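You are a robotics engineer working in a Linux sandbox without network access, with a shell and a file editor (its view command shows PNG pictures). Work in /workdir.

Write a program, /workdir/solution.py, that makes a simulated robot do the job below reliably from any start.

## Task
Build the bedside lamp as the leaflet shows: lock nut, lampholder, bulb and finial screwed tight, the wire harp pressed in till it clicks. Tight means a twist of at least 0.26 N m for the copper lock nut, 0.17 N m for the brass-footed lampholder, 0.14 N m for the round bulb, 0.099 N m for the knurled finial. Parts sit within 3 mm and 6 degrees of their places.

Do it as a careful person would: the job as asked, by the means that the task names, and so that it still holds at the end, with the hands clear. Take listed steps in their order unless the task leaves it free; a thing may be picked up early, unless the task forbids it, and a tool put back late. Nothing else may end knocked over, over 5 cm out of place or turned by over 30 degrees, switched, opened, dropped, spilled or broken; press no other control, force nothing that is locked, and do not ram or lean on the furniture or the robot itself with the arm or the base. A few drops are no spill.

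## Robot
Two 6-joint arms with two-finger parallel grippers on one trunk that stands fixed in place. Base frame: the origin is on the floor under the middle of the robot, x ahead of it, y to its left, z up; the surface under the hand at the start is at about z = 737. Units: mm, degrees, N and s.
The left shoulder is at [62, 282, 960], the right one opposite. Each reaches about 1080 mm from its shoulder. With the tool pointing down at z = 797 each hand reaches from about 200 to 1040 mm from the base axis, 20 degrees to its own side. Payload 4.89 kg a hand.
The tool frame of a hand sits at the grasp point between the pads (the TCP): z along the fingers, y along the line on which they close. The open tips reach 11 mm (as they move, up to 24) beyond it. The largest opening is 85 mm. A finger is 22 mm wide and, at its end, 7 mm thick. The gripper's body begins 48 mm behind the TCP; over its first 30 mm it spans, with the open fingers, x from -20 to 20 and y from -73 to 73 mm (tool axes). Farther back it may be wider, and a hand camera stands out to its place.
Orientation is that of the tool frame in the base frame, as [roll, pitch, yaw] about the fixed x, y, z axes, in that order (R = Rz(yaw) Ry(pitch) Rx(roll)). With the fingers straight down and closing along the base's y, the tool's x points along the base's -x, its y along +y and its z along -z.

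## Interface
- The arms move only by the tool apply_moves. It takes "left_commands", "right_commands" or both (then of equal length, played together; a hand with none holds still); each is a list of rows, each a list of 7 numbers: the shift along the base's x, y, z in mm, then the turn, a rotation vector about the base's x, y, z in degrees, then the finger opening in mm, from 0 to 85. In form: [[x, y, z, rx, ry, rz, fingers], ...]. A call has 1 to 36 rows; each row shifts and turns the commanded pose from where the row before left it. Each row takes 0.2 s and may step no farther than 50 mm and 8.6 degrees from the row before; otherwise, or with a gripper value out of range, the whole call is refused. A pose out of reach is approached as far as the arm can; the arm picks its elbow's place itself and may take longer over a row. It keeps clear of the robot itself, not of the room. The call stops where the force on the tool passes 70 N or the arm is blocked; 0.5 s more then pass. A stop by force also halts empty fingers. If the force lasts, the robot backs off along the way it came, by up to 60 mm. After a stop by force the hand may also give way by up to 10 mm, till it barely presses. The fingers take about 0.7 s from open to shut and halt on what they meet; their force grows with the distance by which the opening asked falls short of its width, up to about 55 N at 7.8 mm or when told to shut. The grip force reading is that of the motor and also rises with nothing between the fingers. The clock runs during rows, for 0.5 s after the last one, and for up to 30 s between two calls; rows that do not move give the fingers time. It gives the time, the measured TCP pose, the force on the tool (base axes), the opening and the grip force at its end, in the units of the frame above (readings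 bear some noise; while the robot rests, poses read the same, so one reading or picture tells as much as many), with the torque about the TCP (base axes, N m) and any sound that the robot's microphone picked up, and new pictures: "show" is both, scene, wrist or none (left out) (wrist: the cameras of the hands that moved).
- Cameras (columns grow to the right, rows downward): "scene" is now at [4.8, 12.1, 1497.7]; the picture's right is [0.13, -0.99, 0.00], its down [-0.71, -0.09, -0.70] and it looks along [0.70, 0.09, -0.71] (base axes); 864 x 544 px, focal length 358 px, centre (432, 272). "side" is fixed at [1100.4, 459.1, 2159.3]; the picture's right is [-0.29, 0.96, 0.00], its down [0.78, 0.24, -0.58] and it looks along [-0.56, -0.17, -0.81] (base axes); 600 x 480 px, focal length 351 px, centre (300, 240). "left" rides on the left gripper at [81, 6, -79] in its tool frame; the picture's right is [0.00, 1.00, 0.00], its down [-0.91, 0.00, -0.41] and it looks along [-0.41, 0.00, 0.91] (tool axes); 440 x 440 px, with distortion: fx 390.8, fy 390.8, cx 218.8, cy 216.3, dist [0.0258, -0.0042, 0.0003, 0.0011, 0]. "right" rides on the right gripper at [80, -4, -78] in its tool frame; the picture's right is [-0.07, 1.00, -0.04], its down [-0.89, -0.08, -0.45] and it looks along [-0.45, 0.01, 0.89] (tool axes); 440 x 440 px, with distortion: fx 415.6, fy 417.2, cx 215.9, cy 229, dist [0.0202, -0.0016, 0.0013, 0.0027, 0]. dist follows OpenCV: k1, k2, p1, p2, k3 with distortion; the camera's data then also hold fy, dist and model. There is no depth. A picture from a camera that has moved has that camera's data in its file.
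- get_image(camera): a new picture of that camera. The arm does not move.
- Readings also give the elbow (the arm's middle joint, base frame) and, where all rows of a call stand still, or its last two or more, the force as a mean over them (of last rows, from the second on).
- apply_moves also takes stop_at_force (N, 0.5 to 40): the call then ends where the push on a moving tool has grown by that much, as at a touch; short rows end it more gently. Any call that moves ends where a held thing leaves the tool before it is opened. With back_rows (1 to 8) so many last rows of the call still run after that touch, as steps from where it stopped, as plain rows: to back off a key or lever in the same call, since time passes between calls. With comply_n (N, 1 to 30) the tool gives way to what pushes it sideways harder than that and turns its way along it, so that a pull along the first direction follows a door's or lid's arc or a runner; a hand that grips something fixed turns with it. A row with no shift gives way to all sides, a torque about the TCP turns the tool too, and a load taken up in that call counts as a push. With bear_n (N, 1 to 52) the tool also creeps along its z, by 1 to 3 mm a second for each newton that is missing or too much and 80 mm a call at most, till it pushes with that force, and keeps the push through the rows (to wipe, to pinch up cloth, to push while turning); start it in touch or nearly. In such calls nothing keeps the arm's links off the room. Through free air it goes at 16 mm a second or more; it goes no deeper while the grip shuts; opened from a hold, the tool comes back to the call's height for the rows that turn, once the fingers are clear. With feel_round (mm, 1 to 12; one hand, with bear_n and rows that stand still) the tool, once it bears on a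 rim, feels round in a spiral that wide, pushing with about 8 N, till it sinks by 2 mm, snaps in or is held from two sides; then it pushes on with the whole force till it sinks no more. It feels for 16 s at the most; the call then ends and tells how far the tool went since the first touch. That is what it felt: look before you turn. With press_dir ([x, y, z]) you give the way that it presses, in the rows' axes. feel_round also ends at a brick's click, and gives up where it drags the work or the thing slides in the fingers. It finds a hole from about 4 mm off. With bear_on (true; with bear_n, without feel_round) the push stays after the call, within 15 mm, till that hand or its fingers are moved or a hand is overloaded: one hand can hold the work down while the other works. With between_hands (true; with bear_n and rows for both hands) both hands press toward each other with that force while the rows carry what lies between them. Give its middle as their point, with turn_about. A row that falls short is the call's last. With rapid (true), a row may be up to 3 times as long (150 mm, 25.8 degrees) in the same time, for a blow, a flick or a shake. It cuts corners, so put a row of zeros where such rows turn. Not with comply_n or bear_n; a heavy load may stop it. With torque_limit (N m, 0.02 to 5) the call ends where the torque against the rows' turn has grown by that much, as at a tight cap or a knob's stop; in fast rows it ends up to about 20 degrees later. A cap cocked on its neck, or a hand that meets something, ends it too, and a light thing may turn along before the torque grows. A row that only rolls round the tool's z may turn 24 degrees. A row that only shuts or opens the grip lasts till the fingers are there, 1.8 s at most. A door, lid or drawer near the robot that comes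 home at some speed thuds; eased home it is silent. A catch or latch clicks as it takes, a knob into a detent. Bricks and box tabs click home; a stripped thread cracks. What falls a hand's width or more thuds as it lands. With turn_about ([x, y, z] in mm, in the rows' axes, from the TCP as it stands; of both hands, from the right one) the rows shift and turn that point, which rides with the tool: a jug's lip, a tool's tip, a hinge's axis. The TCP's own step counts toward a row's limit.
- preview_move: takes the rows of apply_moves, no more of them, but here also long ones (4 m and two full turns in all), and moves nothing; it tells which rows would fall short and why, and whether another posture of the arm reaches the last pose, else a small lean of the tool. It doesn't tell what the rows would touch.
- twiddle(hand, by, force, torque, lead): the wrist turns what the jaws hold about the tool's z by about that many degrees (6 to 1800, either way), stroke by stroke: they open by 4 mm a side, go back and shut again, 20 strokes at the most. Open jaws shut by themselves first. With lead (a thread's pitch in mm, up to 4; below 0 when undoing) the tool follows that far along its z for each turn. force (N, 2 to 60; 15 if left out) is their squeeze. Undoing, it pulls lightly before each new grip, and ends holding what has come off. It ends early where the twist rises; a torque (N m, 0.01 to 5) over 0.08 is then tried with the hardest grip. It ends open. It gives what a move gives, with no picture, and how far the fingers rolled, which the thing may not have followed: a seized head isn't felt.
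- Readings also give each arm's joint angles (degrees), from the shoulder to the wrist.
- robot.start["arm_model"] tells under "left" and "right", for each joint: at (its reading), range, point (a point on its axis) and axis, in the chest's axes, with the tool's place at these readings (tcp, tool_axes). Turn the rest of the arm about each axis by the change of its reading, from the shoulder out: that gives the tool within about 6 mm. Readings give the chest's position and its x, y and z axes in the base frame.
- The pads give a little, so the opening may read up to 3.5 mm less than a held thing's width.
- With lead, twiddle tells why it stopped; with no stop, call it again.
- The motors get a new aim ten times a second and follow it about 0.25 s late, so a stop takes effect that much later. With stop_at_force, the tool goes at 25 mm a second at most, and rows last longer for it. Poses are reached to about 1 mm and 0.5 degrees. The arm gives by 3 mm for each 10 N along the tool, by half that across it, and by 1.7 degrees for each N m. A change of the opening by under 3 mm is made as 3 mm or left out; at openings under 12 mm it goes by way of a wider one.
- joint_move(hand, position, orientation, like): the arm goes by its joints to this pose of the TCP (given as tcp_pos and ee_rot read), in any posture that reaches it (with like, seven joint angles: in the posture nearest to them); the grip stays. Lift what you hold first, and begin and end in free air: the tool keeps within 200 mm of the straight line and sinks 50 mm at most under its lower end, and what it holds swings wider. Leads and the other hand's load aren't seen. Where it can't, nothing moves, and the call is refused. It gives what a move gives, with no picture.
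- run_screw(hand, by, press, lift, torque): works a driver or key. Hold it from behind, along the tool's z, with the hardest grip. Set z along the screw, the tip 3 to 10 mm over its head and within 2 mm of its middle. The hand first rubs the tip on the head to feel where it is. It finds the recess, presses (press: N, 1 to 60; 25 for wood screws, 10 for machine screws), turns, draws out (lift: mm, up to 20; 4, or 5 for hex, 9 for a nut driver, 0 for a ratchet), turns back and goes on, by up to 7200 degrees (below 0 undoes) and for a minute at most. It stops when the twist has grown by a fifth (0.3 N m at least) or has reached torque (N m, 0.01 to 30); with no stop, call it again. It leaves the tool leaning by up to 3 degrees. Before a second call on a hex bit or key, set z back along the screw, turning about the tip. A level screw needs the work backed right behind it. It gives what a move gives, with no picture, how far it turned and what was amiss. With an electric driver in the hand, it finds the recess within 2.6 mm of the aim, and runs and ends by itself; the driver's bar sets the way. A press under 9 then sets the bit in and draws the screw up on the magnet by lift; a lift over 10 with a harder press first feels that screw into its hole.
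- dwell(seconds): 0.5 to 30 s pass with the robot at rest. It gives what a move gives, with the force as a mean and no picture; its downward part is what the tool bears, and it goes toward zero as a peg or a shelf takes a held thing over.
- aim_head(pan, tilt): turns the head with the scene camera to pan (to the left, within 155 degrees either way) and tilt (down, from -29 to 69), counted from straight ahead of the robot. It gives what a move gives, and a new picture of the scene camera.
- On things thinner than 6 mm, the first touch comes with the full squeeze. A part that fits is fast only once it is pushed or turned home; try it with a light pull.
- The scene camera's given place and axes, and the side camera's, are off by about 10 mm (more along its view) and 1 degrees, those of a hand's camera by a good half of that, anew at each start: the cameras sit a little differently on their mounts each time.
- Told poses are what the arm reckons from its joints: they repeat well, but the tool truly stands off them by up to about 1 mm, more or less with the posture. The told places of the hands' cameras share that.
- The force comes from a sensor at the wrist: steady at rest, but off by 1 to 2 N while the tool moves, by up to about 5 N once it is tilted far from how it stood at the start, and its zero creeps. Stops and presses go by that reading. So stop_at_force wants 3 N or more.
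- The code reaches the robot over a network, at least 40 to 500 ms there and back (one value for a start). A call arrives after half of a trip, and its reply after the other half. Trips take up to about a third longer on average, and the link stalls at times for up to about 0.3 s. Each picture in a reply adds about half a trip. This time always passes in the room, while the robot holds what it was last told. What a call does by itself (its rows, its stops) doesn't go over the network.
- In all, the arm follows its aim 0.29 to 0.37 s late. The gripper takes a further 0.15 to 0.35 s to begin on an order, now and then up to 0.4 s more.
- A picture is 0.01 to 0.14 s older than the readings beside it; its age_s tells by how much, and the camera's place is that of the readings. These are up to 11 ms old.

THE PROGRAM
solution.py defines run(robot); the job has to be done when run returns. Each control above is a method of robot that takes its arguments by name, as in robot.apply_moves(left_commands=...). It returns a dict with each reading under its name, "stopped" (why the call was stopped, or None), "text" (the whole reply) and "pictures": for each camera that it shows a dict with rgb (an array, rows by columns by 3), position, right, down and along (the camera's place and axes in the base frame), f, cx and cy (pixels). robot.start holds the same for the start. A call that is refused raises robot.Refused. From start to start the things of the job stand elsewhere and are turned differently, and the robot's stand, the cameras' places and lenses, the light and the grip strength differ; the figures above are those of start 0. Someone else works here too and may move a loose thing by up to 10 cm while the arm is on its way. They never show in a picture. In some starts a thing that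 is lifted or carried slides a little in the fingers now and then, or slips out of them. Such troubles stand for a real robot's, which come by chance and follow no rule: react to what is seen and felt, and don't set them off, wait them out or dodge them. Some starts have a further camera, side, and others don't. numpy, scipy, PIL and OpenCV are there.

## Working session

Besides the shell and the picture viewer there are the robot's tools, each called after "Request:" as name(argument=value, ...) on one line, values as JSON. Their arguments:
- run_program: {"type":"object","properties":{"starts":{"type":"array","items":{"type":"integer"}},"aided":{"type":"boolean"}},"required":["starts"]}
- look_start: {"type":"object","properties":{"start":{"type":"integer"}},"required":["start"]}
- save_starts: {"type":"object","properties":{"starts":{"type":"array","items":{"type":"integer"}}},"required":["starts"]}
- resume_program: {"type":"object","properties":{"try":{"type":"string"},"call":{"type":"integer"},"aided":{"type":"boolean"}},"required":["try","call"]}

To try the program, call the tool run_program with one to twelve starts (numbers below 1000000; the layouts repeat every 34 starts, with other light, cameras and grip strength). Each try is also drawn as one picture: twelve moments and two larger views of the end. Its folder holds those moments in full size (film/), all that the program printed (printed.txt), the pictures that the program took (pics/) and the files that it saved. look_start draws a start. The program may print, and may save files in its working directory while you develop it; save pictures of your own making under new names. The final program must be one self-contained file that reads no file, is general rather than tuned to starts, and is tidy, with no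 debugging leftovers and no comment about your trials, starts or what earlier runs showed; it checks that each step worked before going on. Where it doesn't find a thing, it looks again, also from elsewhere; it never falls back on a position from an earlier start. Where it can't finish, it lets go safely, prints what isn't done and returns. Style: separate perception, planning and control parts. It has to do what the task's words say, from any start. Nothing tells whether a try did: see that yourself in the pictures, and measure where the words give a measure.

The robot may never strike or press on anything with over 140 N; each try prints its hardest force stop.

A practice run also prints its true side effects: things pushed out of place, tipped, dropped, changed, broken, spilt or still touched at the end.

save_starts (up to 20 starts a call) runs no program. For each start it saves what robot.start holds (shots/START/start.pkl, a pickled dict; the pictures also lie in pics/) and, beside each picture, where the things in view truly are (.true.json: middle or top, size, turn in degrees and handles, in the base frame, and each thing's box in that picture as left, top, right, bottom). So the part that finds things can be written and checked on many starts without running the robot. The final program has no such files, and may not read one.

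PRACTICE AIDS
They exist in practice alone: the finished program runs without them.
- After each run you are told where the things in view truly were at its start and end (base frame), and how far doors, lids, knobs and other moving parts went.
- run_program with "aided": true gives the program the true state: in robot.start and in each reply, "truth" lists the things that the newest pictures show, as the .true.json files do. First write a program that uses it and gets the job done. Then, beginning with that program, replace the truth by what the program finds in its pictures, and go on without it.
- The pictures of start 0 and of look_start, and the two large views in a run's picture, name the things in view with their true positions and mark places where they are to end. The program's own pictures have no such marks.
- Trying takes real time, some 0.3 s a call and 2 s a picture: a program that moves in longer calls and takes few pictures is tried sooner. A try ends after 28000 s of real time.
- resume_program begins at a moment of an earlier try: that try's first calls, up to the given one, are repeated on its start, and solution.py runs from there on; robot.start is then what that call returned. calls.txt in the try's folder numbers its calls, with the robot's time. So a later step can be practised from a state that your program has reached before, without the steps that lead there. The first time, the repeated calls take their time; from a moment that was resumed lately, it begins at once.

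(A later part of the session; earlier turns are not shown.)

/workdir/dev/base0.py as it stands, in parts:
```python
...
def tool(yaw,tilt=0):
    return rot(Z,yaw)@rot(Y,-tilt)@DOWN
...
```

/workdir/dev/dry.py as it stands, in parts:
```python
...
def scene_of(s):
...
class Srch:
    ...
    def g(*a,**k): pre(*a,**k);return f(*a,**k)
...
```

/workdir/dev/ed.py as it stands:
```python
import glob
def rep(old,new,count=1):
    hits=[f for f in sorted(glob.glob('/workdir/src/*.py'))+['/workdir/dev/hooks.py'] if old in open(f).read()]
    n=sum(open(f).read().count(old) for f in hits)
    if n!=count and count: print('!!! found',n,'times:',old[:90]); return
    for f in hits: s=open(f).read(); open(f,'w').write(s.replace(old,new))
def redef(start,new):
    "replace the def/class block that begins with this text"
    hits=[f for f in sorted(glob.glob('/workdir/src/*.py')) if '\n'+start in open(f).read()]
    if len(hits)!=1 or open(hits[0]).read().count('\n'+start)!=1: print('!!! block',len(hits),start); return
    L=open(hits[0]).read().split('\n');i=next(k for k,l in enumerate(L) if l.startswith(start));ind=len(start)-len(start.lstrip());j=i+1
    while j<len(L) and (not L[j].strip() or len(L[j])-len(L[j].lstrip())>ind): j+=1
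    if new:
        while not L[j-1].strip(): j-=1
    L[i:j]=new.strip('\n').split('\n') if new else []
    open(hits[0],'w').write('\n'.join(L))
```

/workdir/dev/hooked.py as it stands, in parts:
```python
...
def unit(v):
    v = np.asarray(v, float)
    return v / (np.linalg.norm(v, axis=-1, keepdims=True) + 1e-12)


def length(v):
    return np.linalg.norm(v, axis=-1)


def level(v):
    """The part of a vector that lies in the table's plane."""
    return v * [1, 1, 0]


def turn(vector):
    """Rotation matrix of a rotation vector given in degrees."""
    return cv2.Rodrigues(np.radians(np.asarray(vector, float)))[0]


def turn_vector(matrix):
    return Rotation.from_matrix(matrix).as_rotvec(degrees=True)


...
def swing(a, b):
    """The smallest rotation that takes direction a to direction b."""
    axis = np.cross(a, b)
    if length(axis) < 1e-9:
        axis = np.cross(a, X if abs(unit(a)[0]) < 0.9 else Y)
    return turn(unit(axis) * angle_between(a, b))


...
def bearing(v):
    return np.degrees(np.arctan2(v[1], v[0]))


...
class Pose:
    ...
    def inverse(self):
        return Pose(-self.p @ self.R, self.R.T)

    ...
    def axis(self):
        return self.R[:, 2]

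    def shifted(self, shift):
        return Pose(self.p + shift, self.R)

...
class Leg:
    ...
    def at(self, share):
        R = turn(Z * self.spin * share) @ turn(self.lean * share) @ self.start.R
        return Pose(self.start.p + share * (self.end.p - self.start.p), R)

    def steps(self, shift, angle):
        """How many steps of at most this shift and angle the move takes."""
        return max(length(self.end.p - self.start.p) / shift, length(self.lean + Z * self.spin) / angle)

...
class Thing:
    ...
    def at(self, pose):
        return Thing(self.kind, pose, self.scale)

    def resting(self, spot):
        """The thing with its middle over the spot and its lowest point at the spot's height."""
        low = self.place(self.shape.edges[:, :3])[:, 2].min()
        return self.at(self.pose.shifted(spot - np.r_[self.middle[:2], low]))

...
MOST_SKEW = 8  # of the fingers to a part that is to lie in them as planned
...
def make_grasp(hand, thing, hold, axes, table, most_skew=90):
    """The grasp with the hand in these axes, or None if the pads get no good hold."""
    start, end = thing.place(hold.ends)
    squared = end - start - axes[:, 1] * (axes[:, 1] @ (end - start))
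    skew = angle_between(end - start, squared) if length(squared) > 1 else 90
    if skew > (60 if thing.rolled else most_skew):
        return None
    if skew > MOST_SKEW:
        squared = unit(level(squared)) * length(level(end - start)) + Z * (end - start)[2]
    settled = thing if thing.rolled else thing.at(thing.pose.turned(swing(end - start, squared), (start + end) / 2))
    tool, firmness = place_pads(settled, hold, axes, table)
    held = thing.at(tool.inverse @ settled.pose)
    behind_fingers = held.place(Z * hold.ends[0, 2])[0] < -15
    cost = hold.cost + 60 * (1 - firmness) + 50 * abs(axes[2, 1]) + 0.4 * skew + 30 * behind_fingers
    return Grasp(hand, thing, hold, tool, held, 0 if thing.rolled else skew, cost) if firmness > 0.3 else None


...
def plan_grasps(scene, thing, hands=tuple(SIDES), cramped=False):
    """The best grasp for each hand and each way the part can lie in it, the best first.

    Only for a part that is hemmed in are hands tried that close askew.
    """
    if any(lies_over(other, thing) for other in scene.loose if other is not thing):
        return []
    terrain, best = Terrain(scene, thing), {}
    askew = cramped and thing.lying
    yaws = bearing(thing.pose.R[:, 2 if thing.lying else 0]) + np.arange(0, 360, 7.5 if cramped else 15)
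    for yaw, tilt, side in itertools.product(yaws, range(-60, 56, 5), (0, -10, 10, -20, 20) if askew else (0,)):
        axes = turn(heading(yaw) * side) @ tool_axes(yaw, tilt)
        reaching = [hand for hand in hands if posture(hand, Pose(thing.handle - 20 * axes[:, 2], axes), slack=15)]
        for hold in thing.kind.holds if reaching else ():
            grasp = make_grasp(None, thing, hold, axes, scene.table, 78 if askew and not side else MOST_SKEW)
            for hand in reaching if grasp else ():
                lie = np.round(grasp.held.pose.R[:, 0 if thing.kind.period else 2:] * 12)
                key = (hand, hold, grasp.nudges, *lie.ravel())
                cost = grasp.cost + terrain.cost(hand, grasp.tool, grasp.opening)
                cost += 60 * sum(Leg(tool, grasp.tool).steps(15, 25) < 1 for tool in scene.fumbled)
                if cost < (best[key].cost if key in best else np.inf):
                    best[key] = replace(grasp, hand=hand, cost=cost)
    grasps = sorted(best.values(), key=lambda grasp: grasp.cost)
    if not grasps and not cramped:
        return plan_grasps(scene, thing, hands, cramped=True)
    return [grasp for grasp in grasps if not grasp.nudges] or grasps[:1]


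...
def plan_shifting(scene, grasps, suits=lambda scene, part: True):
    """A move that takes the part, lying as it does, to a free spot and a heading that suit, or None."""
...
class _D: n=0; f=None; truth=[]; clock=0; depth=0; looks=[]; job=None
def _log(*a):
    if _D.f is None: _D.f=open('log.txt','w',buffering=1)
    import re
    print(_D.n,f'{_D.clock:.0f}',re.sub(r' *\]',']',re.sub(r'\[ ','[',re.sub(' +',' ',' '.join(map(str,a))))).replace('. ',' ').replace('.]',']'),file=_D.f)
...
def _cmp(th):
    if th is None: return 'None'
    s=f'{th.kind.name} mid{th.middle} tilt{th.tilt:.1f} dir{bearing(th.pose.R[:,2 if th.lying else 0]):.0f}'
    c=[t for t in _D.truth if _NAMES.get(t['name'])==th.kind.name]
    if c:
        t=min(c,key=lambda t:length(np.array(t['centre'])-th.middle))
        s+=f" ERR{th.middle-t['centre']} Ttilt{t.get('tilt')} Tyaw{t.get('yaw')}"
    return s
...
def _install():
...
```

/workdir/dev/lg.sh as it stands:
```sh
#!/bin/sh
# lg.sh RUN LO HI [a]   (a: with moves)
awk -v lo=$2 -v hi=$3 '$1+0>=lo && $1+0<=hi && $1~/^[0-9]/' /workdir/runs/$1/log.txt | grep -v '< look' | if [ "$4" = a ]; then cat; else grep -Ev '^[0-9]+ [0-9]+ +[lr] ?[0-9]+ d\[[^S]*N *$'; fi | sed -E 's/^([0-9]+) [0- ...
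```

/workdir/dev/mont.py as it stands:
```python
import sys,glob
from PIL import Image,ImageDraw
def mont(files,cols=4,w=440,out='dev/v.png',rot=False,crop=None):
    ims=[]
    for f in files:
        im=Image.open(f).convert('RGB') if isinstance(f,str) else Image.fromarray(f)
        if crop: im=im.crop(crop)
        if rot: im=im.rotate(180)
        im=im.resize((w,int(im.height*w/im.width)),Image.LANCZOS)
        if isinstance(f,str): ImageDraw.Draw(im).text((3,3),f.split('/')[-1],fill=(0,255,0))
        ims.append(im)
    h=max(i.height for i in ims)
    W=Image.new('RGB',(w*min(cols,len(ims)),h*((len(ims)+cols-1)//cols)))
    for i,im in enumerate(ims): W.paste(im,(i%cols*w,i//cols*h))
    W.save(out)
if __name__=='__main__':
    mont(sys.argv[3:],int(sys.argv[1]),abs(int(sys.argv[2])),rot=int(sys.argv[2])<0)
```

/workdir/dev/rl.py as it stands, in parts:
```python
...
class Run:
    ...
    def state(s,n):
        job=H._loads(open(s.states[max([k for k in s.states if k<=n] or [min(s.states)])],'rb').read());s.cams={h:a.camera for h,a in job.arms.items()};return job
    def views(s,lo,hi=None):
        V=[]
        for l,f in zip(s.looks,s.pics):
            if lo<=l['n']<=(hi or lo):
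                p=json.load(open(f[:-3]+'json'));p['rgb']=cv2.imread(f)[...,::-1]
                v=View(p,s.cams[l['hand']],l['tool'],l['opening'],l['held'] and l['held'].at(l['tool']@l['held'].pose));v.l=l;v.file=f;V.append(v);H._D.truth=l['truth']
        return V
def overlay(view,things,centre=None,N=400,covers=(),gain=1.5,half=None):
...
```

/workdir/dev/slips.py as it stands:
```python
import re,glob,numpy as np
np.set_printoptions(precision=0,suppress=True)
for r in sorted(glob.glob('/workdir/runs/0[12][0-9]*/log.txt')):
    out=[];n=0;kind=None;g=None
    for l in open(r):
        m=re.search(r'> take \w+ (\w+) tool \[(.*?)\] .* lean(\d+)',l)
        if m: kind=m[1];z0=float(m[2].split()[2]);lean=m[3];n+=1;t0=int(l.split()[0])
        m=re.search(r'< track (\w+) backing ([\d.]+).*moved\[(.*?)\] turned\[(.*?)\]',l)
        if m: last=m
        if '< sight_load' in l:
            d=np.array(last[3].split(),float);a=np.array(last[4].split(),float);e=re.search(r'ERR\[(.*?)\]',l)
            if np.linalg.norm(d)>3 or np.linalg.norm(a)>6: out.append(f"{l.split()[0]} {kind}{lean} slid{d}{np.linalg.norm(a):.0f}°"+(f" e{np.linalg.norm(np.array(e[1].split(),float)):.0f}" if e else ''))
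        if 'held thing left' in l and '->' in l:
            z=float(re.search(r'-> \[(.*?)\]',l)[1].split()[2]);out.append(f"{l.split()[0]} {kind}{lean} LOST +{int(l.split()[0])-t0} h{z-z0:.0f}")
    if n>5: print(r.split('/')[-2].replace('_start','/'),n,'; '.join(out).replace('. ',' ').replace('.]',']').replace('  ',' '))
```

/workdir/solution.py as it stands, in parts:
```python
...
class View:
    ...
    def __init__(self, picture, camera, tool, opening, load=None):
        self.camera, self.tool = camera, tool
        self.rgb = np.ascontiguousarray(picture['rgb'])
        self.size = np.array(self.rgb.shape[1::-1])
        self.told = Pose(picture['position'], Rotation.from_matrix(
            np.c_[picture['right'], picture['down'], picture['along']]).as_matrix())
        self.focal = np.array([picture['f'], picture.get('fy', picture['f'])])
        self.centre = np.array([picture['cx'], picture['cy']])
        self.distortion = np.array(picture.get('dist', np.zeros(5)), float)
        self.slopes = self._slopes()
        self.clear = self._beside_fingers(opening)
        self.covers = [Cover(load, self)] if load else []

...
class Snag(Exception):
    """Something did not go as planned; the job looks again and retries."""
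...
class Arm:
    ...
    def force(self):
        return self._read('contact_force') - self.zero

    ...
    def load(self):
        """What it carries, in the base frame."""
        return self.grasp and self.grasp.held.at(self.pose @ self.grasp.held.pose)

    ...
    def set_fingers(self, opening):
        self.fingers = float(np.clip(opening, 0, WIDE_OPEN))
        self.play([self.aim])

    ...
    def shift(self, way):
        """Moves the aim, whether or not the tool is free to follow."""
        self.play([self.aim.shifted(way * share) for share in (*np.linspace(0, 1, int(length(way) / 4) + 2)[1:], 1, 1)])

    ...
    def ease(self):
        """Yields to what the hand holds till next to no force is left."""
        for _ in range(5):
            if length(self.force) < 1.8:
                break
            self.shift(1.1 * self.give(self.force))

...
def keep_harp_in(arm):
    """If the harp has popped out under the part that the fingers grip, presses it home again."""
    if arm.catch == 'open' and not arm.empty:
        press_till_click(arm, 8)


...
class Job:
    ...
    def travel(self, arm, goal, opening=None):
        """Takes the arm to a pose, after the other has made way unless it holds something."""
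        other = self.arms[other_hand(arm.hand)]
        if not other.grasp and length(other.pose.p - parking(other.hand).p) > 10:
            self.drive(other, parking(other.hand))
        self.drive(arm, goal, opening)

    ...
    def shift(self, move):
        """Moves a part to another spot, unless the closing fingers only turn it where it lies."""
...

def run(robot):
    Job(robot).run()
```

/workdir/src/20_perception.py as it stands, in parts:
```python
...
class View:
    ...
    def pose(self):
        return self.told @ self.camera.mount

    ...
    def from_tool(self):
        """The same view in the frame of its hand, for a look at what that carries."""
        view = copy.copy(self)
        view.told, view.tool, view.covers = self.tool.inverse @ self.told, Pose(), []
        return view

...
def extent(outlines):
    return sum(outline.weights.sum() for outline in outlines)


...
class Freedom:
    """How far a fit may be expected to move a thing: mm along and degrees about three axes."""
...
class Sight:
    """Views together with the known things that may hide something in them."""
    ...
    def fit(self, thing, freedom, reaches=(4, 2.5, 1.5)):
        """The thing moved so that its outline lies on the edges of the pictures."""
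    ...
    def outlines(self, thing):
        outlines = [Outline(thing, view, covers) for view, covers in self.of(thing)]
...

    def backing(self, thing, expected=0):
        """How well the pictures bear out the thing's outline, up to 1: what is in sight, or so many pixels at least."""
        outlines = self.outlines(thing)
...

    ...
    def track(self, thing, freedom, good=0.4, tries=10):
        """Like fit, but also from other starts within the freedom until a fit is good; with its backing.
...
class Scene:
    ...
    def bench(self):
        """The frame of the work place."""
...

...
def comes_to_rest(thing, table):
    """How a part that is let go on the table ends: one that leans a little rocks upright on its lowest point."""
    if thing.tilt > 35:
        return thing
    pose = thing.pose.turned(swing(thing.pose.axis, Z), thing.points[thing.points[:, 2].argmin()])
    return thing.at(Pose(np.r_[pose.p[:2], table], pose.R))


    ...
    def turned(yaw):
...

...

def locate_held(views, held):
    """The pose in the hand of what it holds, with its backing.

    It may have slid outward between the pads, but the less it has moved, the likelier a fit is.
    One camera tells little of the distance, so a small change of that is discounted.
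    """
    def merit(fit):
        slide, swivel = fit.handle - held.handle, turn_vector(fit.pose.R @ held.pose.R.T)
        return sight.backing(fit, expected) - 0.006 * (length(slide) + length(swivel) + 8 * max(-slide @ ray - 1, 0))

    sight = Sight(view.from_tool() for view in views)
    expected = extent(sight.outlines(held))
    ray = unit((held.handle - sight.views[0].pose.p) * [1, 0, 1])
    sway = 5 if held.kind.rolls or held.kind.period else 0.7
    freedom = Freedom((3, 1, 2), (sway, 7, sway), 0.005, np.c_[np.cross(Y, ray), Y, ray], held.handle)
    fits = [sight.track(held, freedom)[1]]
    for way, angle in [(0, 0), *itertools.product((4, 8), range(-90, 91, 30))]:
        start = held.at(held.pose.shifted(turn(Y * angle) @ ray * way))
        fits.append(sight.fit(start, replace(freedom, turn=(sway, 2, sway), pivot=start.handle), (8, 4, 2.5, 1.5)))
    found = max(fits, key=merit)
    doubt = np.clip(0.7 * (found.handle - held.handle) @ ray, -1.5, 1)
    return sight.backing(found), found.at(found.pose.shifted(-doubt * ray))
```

```bash
cd /workdir; cat > dev/e1.py <<'E'
from ed import *
rep('''    if thing.tilt > 35:
        return thing
''','''    if thing.tilt > 35:
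        return thing.resting(np.r_[thing.middle[:2], table])
''')
E
dev/py dev/e1.py; W=175 dev/lg.sh 026_start59 1252 1600 | grep -v "track\|locate_lamp\|> sweep\|> confirm\|> take\|> set_down\|saddle\|harp 0.0\|sight_resting" | uniq | cut -c1-150 | tail -n +4 | head -14; cat > dev/t1.py <<'E'
from rl import *
R=Run('026_start59');job=R.state(1101);sc=job.scene;st=job.steps[0];ims=[]
for v in R.views(1150,1600):
    if v.l['held']:
        H._D.truth=v.l['truth'];b,f=locate_held([v],v.l['held']);print(v.l['n'],round(b,2),H._cmp(f.at(v.l['tool']@f.pose)))
        if v.l['n']>1260 or v.l['n']==1193: ims.append(overlay(v.from_tool(),[v.l['held'],f],covers=v.from_tool().covers,N=400))
mont(ims[:8],4,400)
E
dev/py dev/t1.py
```

```text
1273 < sight_load harp mid[647.8 -178.2 774.8] tilt80.8 dir7 ERR[2.8 0.8 -3.2] Ttilt85 Tyaw98.0
1278 < plan_part right harp tool [720.4 -165.4 767.1] ax[-19.3 -3.5 -53.8] yaw-169.7 lean67 cost61 held[121.1 -0 70.3] goal None
1284 > put_on 
1288 < sight_load harp mid[701.7 89.2 1085.5] tilt1.4 dir-160 ERR[-0.3 3.2 2.5] Ttilt0 Tyaw-167.0
1291 < sight_load harp mid[737.9 119.4 977.4] tilt0.3 dir-156 ERR[-0.1 3.4 2.4] Ttilt2 Tyaw-165.0
1292 > enter [738 119.9 906.7] ax[0 0 57.3] yaw-157.1
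1294 < enter at [-0.5 0.2 -4.9]
1294 > press_till_click 
1296 r 3 d[-0.1 0.3 -1 0 0 0] g0.0 -> [741.7 102.9 1039.4] F[2.6 -1.8 -0.7] Tz0.31 w0.0 58.0N STOP:row 3 (right held thing left the tool; the co
1296 !!SNAG in press_till_click stopped in row 3 (right hand): the held thing left the tool; the commanded pose is now the measured one
1296 > put_back 
1298 > check_lamp 
1306 < find_on_lamp None
1306 > build =========== harp
1164 0.79 harp mid[ 647.59 -178.25  777.47] tilt88.6 dir128 ERR[-1.41  1.75  1.47] Ttilt87 Tyaw-142.0
1180 0.21 harp mid[ 654.08 -183.22  784.4 ] tilt88.4 dir148 ERR[ 4.08 -5.22  8.4 ] Ttilt87 Tyaw-121.0
1193 0.1 harp mid[ 643.   -175.38  772.44] tilt88.3 dir151 ERR[-7.    2.62 -2.56] Ttilt87 Tyaw-120.0
1221 0.87 harp mid[ 647.4  -178.83  777.76] tilt89.4 dir80 ERR[ 0.4   3.17 -0.24] Ttilt88 Tyaw170.0
1234 0.84 harp mid[ 647.87 -178.61  776.39] tilt87.9 dir20 ERR[1.87 0.39 1.39] Ttilt87 Tyaw110.0
1247 0.64 harp mid[ 647.89 -175.73  777.82] tilt85.3 dir19 ERR[ 2.89  3.27 -1.18] Ttilt86 Tyaw111.0
1260 0.63 harp mid[ 647.42 -178.09  776.86] tilt84.4 dir24 ERR[ 1.42  1.91 -2.14] Ttilt87 Tyaw115.0
1273 0.52 harp mid[ 647.76 -178.16  774.82] tilt80.9 dir7 ERR[ 2.76  0.84 -3.18] Ttilt85 Tyaw98.0
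1286 0.58 harp mid[ 782.85  108.85 1085.61] tilt1.3 dir-163 ERR[-1.15  3.85  2.61] Ttilt0 Tyaw-167.0
1288 0.54 harp mid[ 701.77   88.63 1085.33] tilt0.8 dir-160 ERR[-0.23  2.63  2.33] Ttilt0 Tyaw-167.0
1291 0.56 harp mid[737.81 119.02 977.5 ] tilt1.0 dir-157 ERR[-0.19  3.02  2.5 ] Ttilt2 Tyaw-165.0
```

View /workdir/dev/v.png

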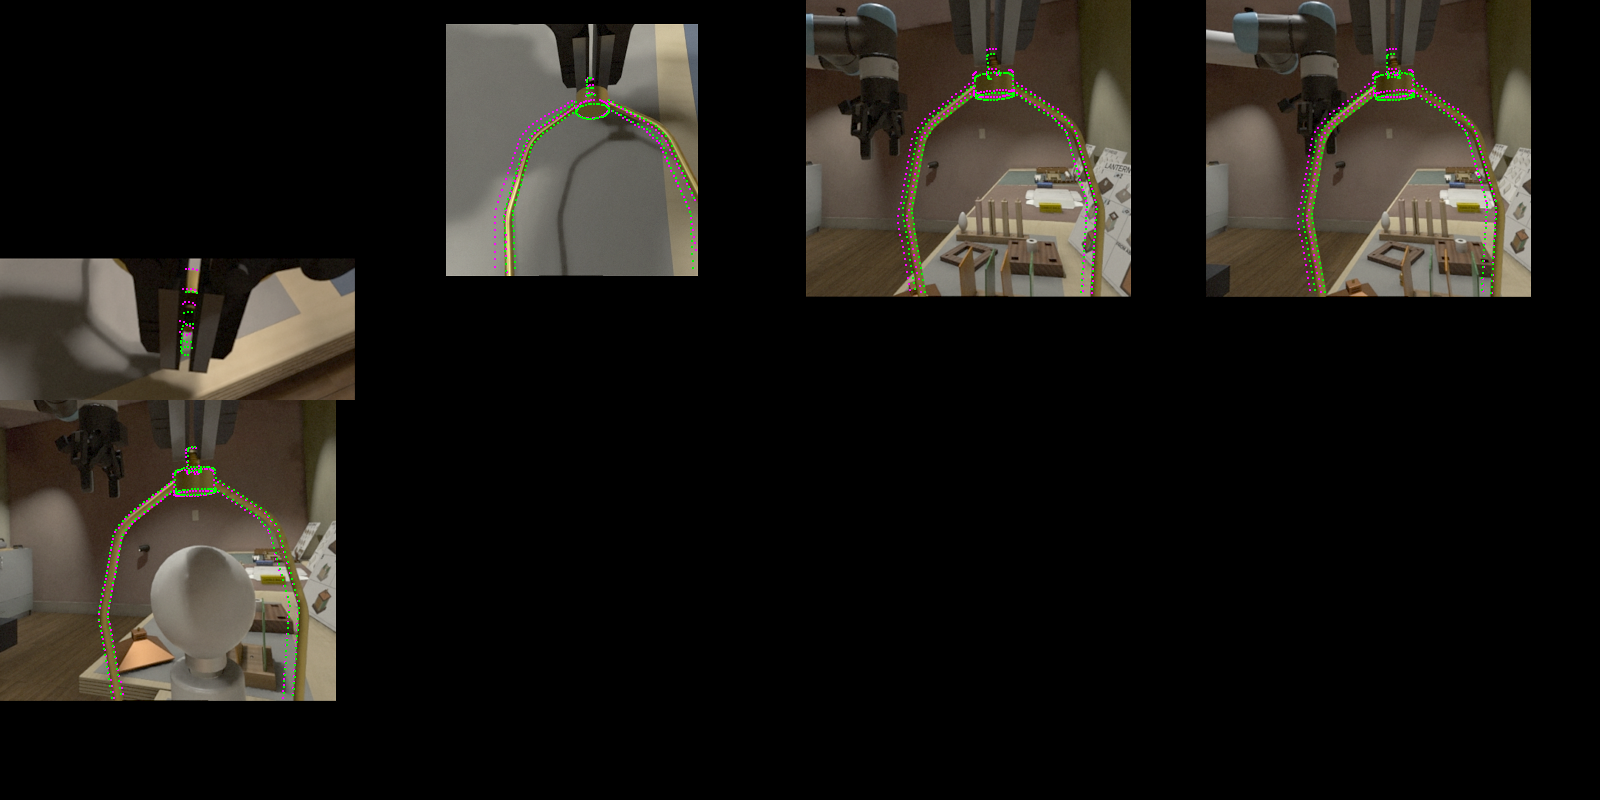

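```bash
cd /workdir; cat > dev/e1.py <<'E'
from ed import *
redef("def locate_held(", '''def locate_held(views, held):
    """The pose in the hand of what it holds, with its backing.

    It may have slid outward between the pads or swivelled, but the less it has moved, the likelier a fit is.
    One camera tells little of the distance, so a small change of that is discounted.
    """
    def merit(fit):
        slide, swivel = fit.handle - held.handle, turn_vector(fit.pose.R @ held.pose.R.T)
        return sight.backing(fit, expected) - 0.006 * (length(slide) + length(swivel) + 8 * max(-slide @ ray - 1, 0))

    def refit(pose):
        start = held.at(pose)
        return sight.fit(start, replace(freedom, turn=(sway, 2, sway), pivot=start.handle), (8, 4, 2.5, 1.5))

    sight = Sight(view.from_tool() for view in views)
    expected = extent(sight.outlines(held))
    if expected < 100 * len(views):
        return 0, held
    ray = unit((held.handle - sight.views[0].pose.p) * [1, 0, 1])
    sway = 5 if held.kind.rolls or held.kind.period else 0.7
    freedom = Freedom((3, 1, 2), (sway, 7, sway), 0.005, np.c_[np.cross(Y, ray), Y, ray], held.handle)
    slides = [turn(Y * angle) @ ray * way for way in (4, 8) for angle in range(-90, 91, 30)]
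    found = max(sight.track(held, freedom)[1], *map(refit, [held.pose, *map(held.pose.shifted, slides)]), key=merit)
    if held.kind.name == 'harp':
        swivels = [turn([0, nod, 0]) @ turn(found.pose.axis * yaw) for nod in (-4, 0, 4) for yaw in range(-15, 16, 5)]
        found = max(found, *(refit(found.pose.turned(swivel, found.handle)) for swivel in swivels), key=merit)
    doubt = np.clip(0.7 * (found.handle - held.handle) @ ray, -1.5, 1)
    return sight.backing(found), found.at(found.pose.shifted(-doubt * ray))
''')
E
dev/py dev/e1.py; sed -i 's/print(v.l\[.n.\],round(b,2),/print(v.l["n"],round(b,2),round(extent(Sight([v.from_tool()]).outlines(v.l["held"]))),/' dev/t1.py; dev/py dev/t1.py; dev/py dev/hb.py b harp barrel sleeve finial nut ring saddle
```

```text
1164 0.79 1293 harp mid[ 647.59 -178.25  777.47] tilt88.6 dir128 ERR[-1.41  1.75  1.47] Ttilt87 Tyaw-142.0
1180 0.26 125 harp mid[ 654.05 -183.16  784.76] tilt88.9 dir148 ERR[ 4.05 -5.16  8.76] Ttilt87 Tyaw-121.0
1193 0.22 101 harp mid[ 642.55 -176.02  775.83] tilt92.4 dir150 ERR[-7.45  1.98  0.83] Ttilt87 Tyaw-120.0
1221 0.87 1374 harp mid[ 647.4  -178.83  777.76] tilt89.4 dir80 ERR[ 0.4   3.17 -0.24] Ttilt88 Tyaw170.0
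1234 0.84 1365 harp mid[ 647.87 -178.61  776.39] tilt87.9 dir20 ERR[1.87 0.39 1.39] Ttilt87 Tyaw110.0
1247 0.83 1427 harp mid[ 647.84 -177.43  779.93] tilt87.4 dir21 ERR[2.84 1.57 0.93] Ttilt86 Tyaw111.0
1260 0.84 1454 harp mid[ 647.76 -178.77  779.46] tilt87.4 dir25 ERR[1.76 1.23 0.46] Ttilt87 Tyaw115.0
1273 0.81 1476 harp mid[ 647.69 -178.88  779.48] tilt86.1 dir8 ERR[2.69 0.12 1.48] Ttilt85 Tyaw98.0
1286 0.75 1540 harp mid[ 783.96  105.29 1085.25] tilt2.0 dir-168 ERR[-0.04  0.29  2.25] Ttilt0 Tyaw-167.0
1288 0.76 1551 harp mid[ 702.37   85.79 1085.14] tilt0.6 dir-167 ERR[ 0.37 -0.21  2.14] Ttilt0 Tyaw-167.0
1291 0.76 1572 harp mid[737.87 117.24 977.26] tilt2.6 dir-165 ERR[-0.13  1.24  2.26] Ttilt2 Tyaw-165.0
barrel      n22 xy med 0.7 p90 1.2 max 1.7 | backing min 0.62 p10 0.71 med 0.78 hue min 0.42 dt 0.3
ring        n44 xy med 1.0 p90 1.7 max 2.7 | backing min 0.56 p10 0.62 med 0.73 hue min 0.34 dt 0.3
sleeve      n21 xy med 0.7 p90 1.2 max 1.9 | backing min 0.15 p10 0.38 med 0.45 hue min 0.25 dt 0.3
saddle      n21 xy med 0.7 p90 1.2 max 1.8 | backing min 0.40 p10 0.42 med 0.51 hue min 0.41 dt 0.5
nut         n21 xy med 0.7 p90 1.4 max 1.5 | backing min 0.41 p10 0.50 med 0.55 hue min 0.17 dt 0.3
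harp        n26 xy med 0.7 p90 1.1 max 2.2 | backing min 0.64 p10 0.70 med 0.74 hue min 0.57 dt 1.0
finial      n17 xy med 0.7 p90 1.1 max 1.4 | backing min 0.26 p10 0.36 med 0.39 hue min 0.22 dt 0.3
025_start48 172 ring 0.80 hue 0.80 [ 2.7 -0.3 -0.2  1.   0. ] prior [0.3 0.3 1.5]
025_start52 853 finial 0.39 hue 0.38 [-0.2 -0.2  1.1  3.   0. ] prior [ 0.9 -0.6  1.1]
025_start54 292 nut 0.41 hue 0.70 [0.7 1.2 0.2 4.8 1. ] prior [0.3 0.6 0.3]
026_start56 670 finial 0.40 hue 0.31 [-0.4  0.6  1.   2.7  0. ] prior [0.  0.3 1. ]
026_start58 289 nut 0.60 hue 0.55 [-1.1 -0.2 -0.2  3.1  0. ] prior [-1.  -0.4  0.3]
026_start58 816 finial 0.36 hue 0.28 [-0.7  0.3  0.9  3.   0. ] prior [-0.9 -0.1  1.1]
```

```bash
cd /workdir; sed -i 's/if expected < 100 \* len(views):/if expected < 160 * len(views):/' src/20_perception.py; dev/py dev/hb.py b sleeve finial nut ring saddle | head -5; python3 dev/slips.py 2>&1 | cut -c1-150 | tail -32; cat dev/build.py
```

```text
ring        n44 xy med 1.0 p90 1.7 max 2.7 | backing min 0.56 p10 0.62 med 0.73 hue min 0.34 dt 0.3
sleeve      n21 xy med 0.7 p90 1.2 max 1.9 | backing min 0.15 p10 0.38 med 0.45 hue min 0.25 dt 0.3
saddle      n21 xy med 0.7 p90 1.2 max 1.8 | backing min 0.40 p10 0.42 med 0.51 hue min 0.41 dt 0.5
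nut         n21 xy med 0.7 p90 1.4 max 1.5 | backing min 0.41 p10 0.50 med 0.55 hue min 0.17 dt 0.2
finial      n17 xy med 0.7 p90 1.1 max 1.4 | backing min 0.26 p10 0.36 med 0.39 hue min 0.22 dt 0.3
020/40 14 
020/41 12 
020/43 16 217 saddle35 slid[-1 -3 1]3° e2
022/43 10 
023/44 18 354 lampholder60 slid[-1 -0 1]8° e2; 462 bulb35 slid[-0 -0 2]9° e1
023/46 17 
023/49 9 601 shade40 slid[-3 0 2]4° e7
023/53 19 104 barrel45 LOST +8 h43; 120 barrel45 LOST +6 h44; 229 ball50 LOST +9 h145; 317 ring40 LOST +8 h84; 662 bulb15 slid[-0 -0 0]16° e3
023/55 26 1026 finial80 slid[-2 0 2]8° e2
025/45 20 77 cup40 slid[ 2 -0 -4]2° e5
025/47 16 521 harp41 slid[7 1 2]3° e4; 567 harp36 LOST +8 h169
025/48 19 392 lampholder0 LOST +6 h44
025/49 24 680 harp41 slid[ 2 -0 5]1° e2; 741 finial85 LOST +11 h25; 772 finial85 LOST +7 h87
025/50 19 
025/51 17 56 cup40 slid[ 1 2 -3]1° e4
025/52 25 
025/54 16 555 bulb32 slid[-1 -0 2]26° e14
026/47 20 196 cone15 slid[ 3 -0 1]2° e3; 387 lampholder0 slid[-1 0 4]1° e1; 708 finial0 LOST +81 h141
026/48 24 179 ball50 LOST +8 h45; 417 lampholder50 LOST +8 h162
026/51 18 
026/53 18 64 cup45 LOST +8 h45
026/54 19 
026/56 17 
026/57 22 
026/58 18 784 finial0 slid[-4 0 -0]18° e1; 788 finial0 slid[3 0 1]17° e1
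026/59 26 134 cup40 LOST +67 h149; 520 lampholder0 slid[-0 -0 4]0° e2; 696 harp41 slid[3 0 2]4° e8; 702 harp41 slid[ 2 -1 5]4° e3; 704 harp41 LOST +20
"""usage: build.py [plain | dev [stop=NAME] [state=FILE]]"""
import sys,glob,base64,re,symtable,builtins
src=''.join(open(f).read() for f in sorted(glob.glob('/workdir/src/*.py')))
a=dict(x.split('=') for x in sys.argv[2:])
if sys.argv[1]=='dev':
    st=a.get('state');call=int(re.search(r'state(\d+)',st).group(1)) if st else 0
    src+=open('/workdir/dev/hooks.py').read()+f"\n_STOP={a.get('stop')!r}\n_CALL={call}\n_STATE={base64.b64encode(open(st,'rb').read()) if st else None!r}\n"
    if st: print('resume at call',call)
top=symtable.symtable(src,'solution.py','exec');defined={s.get_name() for s in top.get_symbols() if s.is_assigned() or s.is_imported() or s.is_namespace()};used=set()
def walk(t):
    for s in t.get_symbols():
        if s.is_referenced() and (s.is_global() or t is top):
            used.add(s.get_name())
            if s.get_name() not in defined and not hasattr(builtins,s.get_name()): print('UNDEFINED',s.get_name(),'in',t.get_name())
        elif t is not top and t.get_type()=='function' and s.is_assigned() and not s.is_referenced() and s.get_name()!='_' and not any(s.get_name() in [q.get_name() for q in c.get_symbols()] for c in t.get_children()): print('unused local',s.get_name(),'in',t.get_name())
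    for c in t.get_children(): walk(c)
walk(top)
if sys.argv[1]=='plain': print('unused:',defined-used-{'run'}); print('long lines:',[i+1 for i,l in enumerate(src.splitlines()) if len(l)>120])
open('/workdir/solution.py','w').write(src)
```

```bash
cd /workdir; python3 dev/build.py plain | grep -v "unused local"; timeout 570 dev/py dev/dry.py n 0:16 2>&1 | cut -c1-260
```

```text
unused: {'Step'}
long lines: [522, 1051, 1103, 1217, 1838, 1889, 2097, 2290, 2747]
0 ok 914s/54 |bal L0[foo] R50 
1 ok 946s/70 |cup L40[har] R10 R40 |rin R25(77) 
2 ok 873s/53 |bar L0[foo] L40 HAND-bulb@close_on.set_fingers LOAD-bulb@close_on.set_fingers HAND-bulb@rise.follow LOAD-bulb@rise.follow 
3 ok 946s/60 |cup L0[foo] L45 |sad L120[bul] LOAD-saddle@close_on.set_fingers LOAD-saddle@rise.follow L0 
4 ok 886s/55 |rin L10[foo] L20 
5 FAIL 1047s/112 |rin L0[foo] R40 |fin {no hand can get at finial} {no hand can get at finial} {no hand can get at finial} {no hand can get at finial} {no hand can get at finial} {no hand can get at finial} {no hand can get at finial} {no hand can get at finia
6 ok 875s/60 |sle L10[foo] R0 |bul R74 LOAD-block@close_on.set_fingers LOAD-block@rise.follow 
7 ok 953s/60 |cup L0[foo] L40 |lam L90 L30 L0 |fin R105 R85 L0
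8 ok 985s/59 |sad R125[lam] R45[bul] L15[foo] R0 
9 ok 925s/58 |rin L15[foo] L35 
10 ok 923s/58 |sad R60[lam] L0[foo] L0 |bul L80 LOAD-block@close_on.set_fingers LOAD-block@rise.follow 
11 ok 995s/73 |rin L10[foo] R40 |lam L35[har] R120 L50 L0 
12 ok 910s/56 |bal L5[foo] L40 
13 ok 1024s/85 |rin L5[foo] L35 |con L45[har] R15 R30 |fin R95~ HAND-block@close_on.set_fingers LOAD-block@close_on.set_fingers HAND-block@rise.follow LOAD-block@rise.follow R85 L0
14 ok 1084s/72 |cup R30[bul] LOAD-cup@close_on.set_fingers LOAD-cup@rise.follow L40 |sad L30[bul] L0[foo] R0 |lam R55 R0 RANGE |fin R75~ R85 L0
```

```bash
cd /workdir; sed -n 1,40p dev/dry.py | cut -c1-260; cat > dev/t2.py <<'E'
import sys;sys.argv=['x']
from dry import *
sc=scene_of(5);print('block',sc.block.middle,bearing(sc.block.pose.R[:,0]))
for t in sc.loose:
    if t.kind.name in('finial','harp'): print(t.kind.name,t.middle,bearing(t.pose.axis),sc.bench.inverse(t.middle))
f=[t for t in sc.loose if t.kind.name=='finial'][0];sc.loose=[f]
G=plan_grasps(sc,f);print([(g.hand,round(g.skew),round(g.lean),round(g.cost),g.tool.axis.round(2),g.tool.R[2,1].round(2)) for g in G])
print(plan_shifting(sc,G))
E
dev/py dev/t2.py
```

```text
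"""dry.py MODE SEEDS... : the real Job on a kinematic robot with true perception. MODE: n normal, m moved, s slips"""
import sys,glob,os,json,time,io,contextlib,traceback
_src=''.join(open(f).read() for f in sorted(glob.glob('/workdir/src/*.py')))
open('/workdir/dev/dry_src.py','w').write(_src)
import dry_src as S
from dry_src import *
from scipy.spatial import cKDTree
from multiprocessing import Pool
cv2.setNumThreads(1);np.set_printoptions(suppress=True,precision=0,linewidth=200)
NAMES={'round lamp foot':'foot','brass foot cup':'cup','maple barrel':'barrel','brass ring':'ring','glazed ball':'ball','walnut cone':'cone','black neck sleeve':'sleeve','harp saddle':'saddle','linen shade':'shade','copper lock nut':'nut','brass-footed lamphol
def scene_of(s):
    seen={};rng=np.random.default_rng(s)
    for f in glob.glob(f'/workdir/shots/{s%34}/pics/*.true.json'):
        for t in json.load(open(f))['things']: seen[(t['name'],tuple(t['centre']))]=t
    T=[(NAMES[t['name']],t) for t in seen.values() if t['name'] in NAMES];f=dict(T)['foot'];sc=Scene();sc.table=f['foot_top_z'][0];sc.scale=(f['size'][0]+f['size'][2])/314
    for n,t in T:
        k=KINDS[n];R=turn(Z*(t['yaw'] if t['tilt']<20 else rng.uniform(0,360)))@turn(X*t['tilt']*(t['tilt']>20));th=Thing(k,Pose(t['centre']-R@k.shape.middle*sc.scale,R),sc.scale)
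        th=th.resting(np.r_[th.middle[:2],sc.table+4*(n=='harp')])
        if n=='foot': sc.lamp=th
        else: sc.loose.append(th)
        if n=='harp':
            R=R if R[1,0]<0 else turn(Z*180)@R
            sc.block=Thing(KINDS['block'],Pose(th.pose.p+R@[30.5*sc.scale,0,-4],R),sc.scale)
    b=sc.block;up=unit(b.pose.R@[0,.58,.81]);o=b.pose([-205,110,0])
    sc.leaflet=find_leaflet(o+rng.uniform(-192,192,(300,1))*b.pose.R[:,0]+rng.uniform(20,280,(300,1))*up,sc.table)
    sc.surroundings=Terrain.around(sc.bench)
    need=Counter(st.kind for st in STEPS)-Counter(t.kind for t in sc.loose)
    for k in need.elements(): sc.loose.append(scatter(sc,Thing(k,Pose(sc.lamp.pose.p,turn(X*k.rests[0])),sc.scale),200,rng))
    return sc
def scatter(sc,th,far,rng,tilt=None):
    for i in range(300):
        R=turn(Z*rng.uniform(0,360))@turn(X*tilt) if tilt is not None else turn(Z*rng.uniform(-30,30))@th.pose.R
        t=th.at(Pose(R=R)).resting(np.r_[th.middle[:2],sc.table]+heading(rng.uniform(0,360))*rng.uniform(0.3,1)*(far+i))
        q=sc.bench.inverse(t.middle)[:2]
        if (q>MAT[0]+t.reach*.7).all() and (q<MAT[1]-t.reach*.7).all() and all(cKDTree(o.points[::3,:2]).query(t.points[::3,:2])[0].min()>4 and not overlap(t,o) for o in sc.things(th) if length(o.middle-t.middle)<o.reach+t.reach+9): return t
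    return th
class W: pass
class Rob:
    class Refused(Exception): pass
    def __init__(s):
block [ 914. -127.  760.] -91.0
harp [915. -98. 814.] 0.0 [ 0. 29. 69.]
finial [962. -31. 754.] 95.51720197517113 [46. 97.  9.]
[('right', 59, 120, 34, array([ 0.,  0., -1.]), np.float64(0.0))]
None
```

```bash
cd /workdir; cat > dev/e1.py <<'E'
from ed import *
rep('''    if skew > MOST_SKEW:
        squared = unit(level(squared)) * length(level(end - start)) + Z * (end - start)[2]
    settled = thing if thing.rolled else thing.at(thing.pose.turned(swing(end - start, squared), (start + end) / 2))
''','''    swivel = turn(Z * (bearing(squared) - bearing(end - start))) if skew > MOST_SKEW else swing(end - start, squared)
    settled = thing if thing.rolled else thing.at(thing.pose.turned(swivel, (start + end) / 2))
''')
rep('''                cost = grasp.cost + terrain.cost(hand, grasp.tool, grasp.opening)
''','''                openings = np.linspace(grasp.opening, grasp.width, 4 if grasp.nudges else 1)
                cost = grasp.cost + max(terrain.cost(hand, grasp.tool, opening) for opening in openings)
''')
E
dev/py dev/e1.py; timeout 570 dev/py dev/dry.py n 5 13 14:26 2>&1 | cut -c1-260
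```

```text
5 ok 975s/87 |rin L0[foo] R40 |fin R120~ R105 R85 R0
13 ok 1024s/92 |rin L5[foo] L35 |con L45[har] R15 R30 |fin R95~ LOAD-block@close_on.set_fingers LOAD-block@rise.follow R85 L0
14 ok 1084s/72 |cup R30[bul] LOAD-cup@close_on.set_fingers LOAD-cup@rise.follow L40 |sad L30[bul] L0[foo] R0 |lam R55 R0 RANGE |fin R75~ R85 L0
15 ok 930s/59 |sad L55[lam] L0[foo] R0 
16 ok 919s/70 |sle L0[foo] L0 |fin R80 L5 L0
17 ok 997s/97 |bar L0[foo] R45 |fin R120~ R105 R85 L10 L0
18 ok 944s/66 |rin L10[foo] R35 |fin R85 L5 L0
19 ok 926s/60 |con L10[foo] L45 |fin R105 R85 L0
20 ok 1023s/68 |sad R125[lam] L5[foo] R0 |bul R98 HAND-block@close_on.set_fingers LOAD-block@close_on.set_fingers LOAD-block@rise.follow R30 |fin R85 L45 L0
21 ok 873s/58 |sle L0[foo] L0 |bul L100[fin] L40 
22 ok 883s/63 |rin L0[foo] L40 |bul R81(78) RANGE 
23 ok 1032s/71 |bar L0[foo] L45[har] R25 L45 |lam L130 R70 L0 |fin R115 R80 L0
24 ok 890s/60 |rin L0 HAND-foot@let_go.set_fingers |fin R105 L85 L0
25 ok 889s/55 |cup L0[foo] R40 
```

```bash
cd /workdir; timeout 570 dev/py dev/dry.py n 26:34 39 47 48 73 81 82 2>&1 | cut -c1-220
```

```text
26 ok 938s/85 RANGE |bar L5[foo] L45 |fin R115 R80 L0
27 ok 914s/58 |cup R40 LOAD-bulb@rise.follow |bal L0[foo] R50 |lam L125 L55 L0 
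28 ok 880s/58 |bal L0[foo] R50 
29 ok 912s/55 |rin L10[foo] R40 
30 ok 932s/62 |bar L0[foo] R45 |fin R85 L10 L0
31 ok 1015s/73 |bar L20[har] R45 LOAD-leaflet@close_on.set_fingers LOAD-leaflet@rise.follow R45 |sad R15[nut] L0[foo] L0 
32 ok 955s/61 |rin L10[foo] L30 |sha R105[fin] L0 |fin R105 R85 R0
33 ok 1007s/64 |rin L0[foo] R35 |rin L40[har] R10 L30 
39 ok 945s/79 |rin L0[foo] R40 |fin R120~ R85 R0
47 ok 995s/66 |con L30[har] R15 R30 |sad L105[fin] L5[foo] L0 
48 ok 1108s/92 |cup L60[bul] LOAD-cup@close_on.set_fingers L40 |sad L80[bul] L0[foo] R0 |fin R130~ R110 R85 L0
73 ok 924s/58 |rin L0[foo] R40 |fin R120 R85 R0
81 ok 1033s/74 |rin L5[foo] L35 |con L55[har] R15 R30 |fin L145 R85 L0
82 ok 1080s/75 |cup R70[bul] LOAD-cup@close_on.set_fingers L40 |sad L70[bul] L0[foo] R0 |fin R130 R85 L0
```

```bash
cd /workdir; for s in 47 59; do python3 -c "
import json;print(json.load(open('runs/026_start$s/pics/000_left.json'))['position'])"; done; cat > dev/e1.py <<'E'
from ed import *
import json
p={s:json.load(open(f'/workdir/runs/026_start{s}/pics/000_left.json'))['position'] for s in(47,59)}
rep('''def run(robot):
    _install(); rob''','''def _tests(robot):
    here=np.array(robot.start['pictures']['left']['position']) if 'left' in robot.start['pictures'] else np.zeros(3)
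    if length(here-%r)<1:
        f=resists_pull
        def g(arm):
            r=f(arm)
            if r and arm.catch:
                _log('TEST forced pop')
                for _ in range(4):
                    if arm.catch=='open' or arm.force[2]<-6: break
                    arm.shift(Z*1.0)
                arm.ease(); keep_harp_in(arm)
            return r
        globals()['resists_pull']=g
    if length(here-%r)<1:
        h=Job.put_on
        def k(job,step,arm):
            if step.kind.name=='harp' and not getattr(_D,'dropped',0):
                _D.dropped=1;_log('TEST drop')
                job.travel(arm,arm.aim.shifted([-110,0,110])); arm.set_fingers(40); arm.set_fingers(0); raise Snag('test drop')
            return h(job,step,arm)
        Job.put_on=k
def run(robot):
    if _TESTS: _tests(robot)
    _install(); rob''' % (p[47],p[59]))
E
dev/py dev/e1.py; sed -i "s/f\"\\\\n_STOP={a.get('stop')!r}/f\"\\\\n_TESTS={a.get('tests')!r}\\\\n_STOP={a.get('stop')!r}/" dev/build.py; python3 dev/build.py dev tests=1 | grep -v "unused local"; tail -5 solution.py; python3 -c "import solution"
```

```text
[468.6, 282.9, 1165.2]
[535.7, 432.7, 1110.4]

_TESTS='1'
_STOP=None
_CALL=0
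_STATE=None
```

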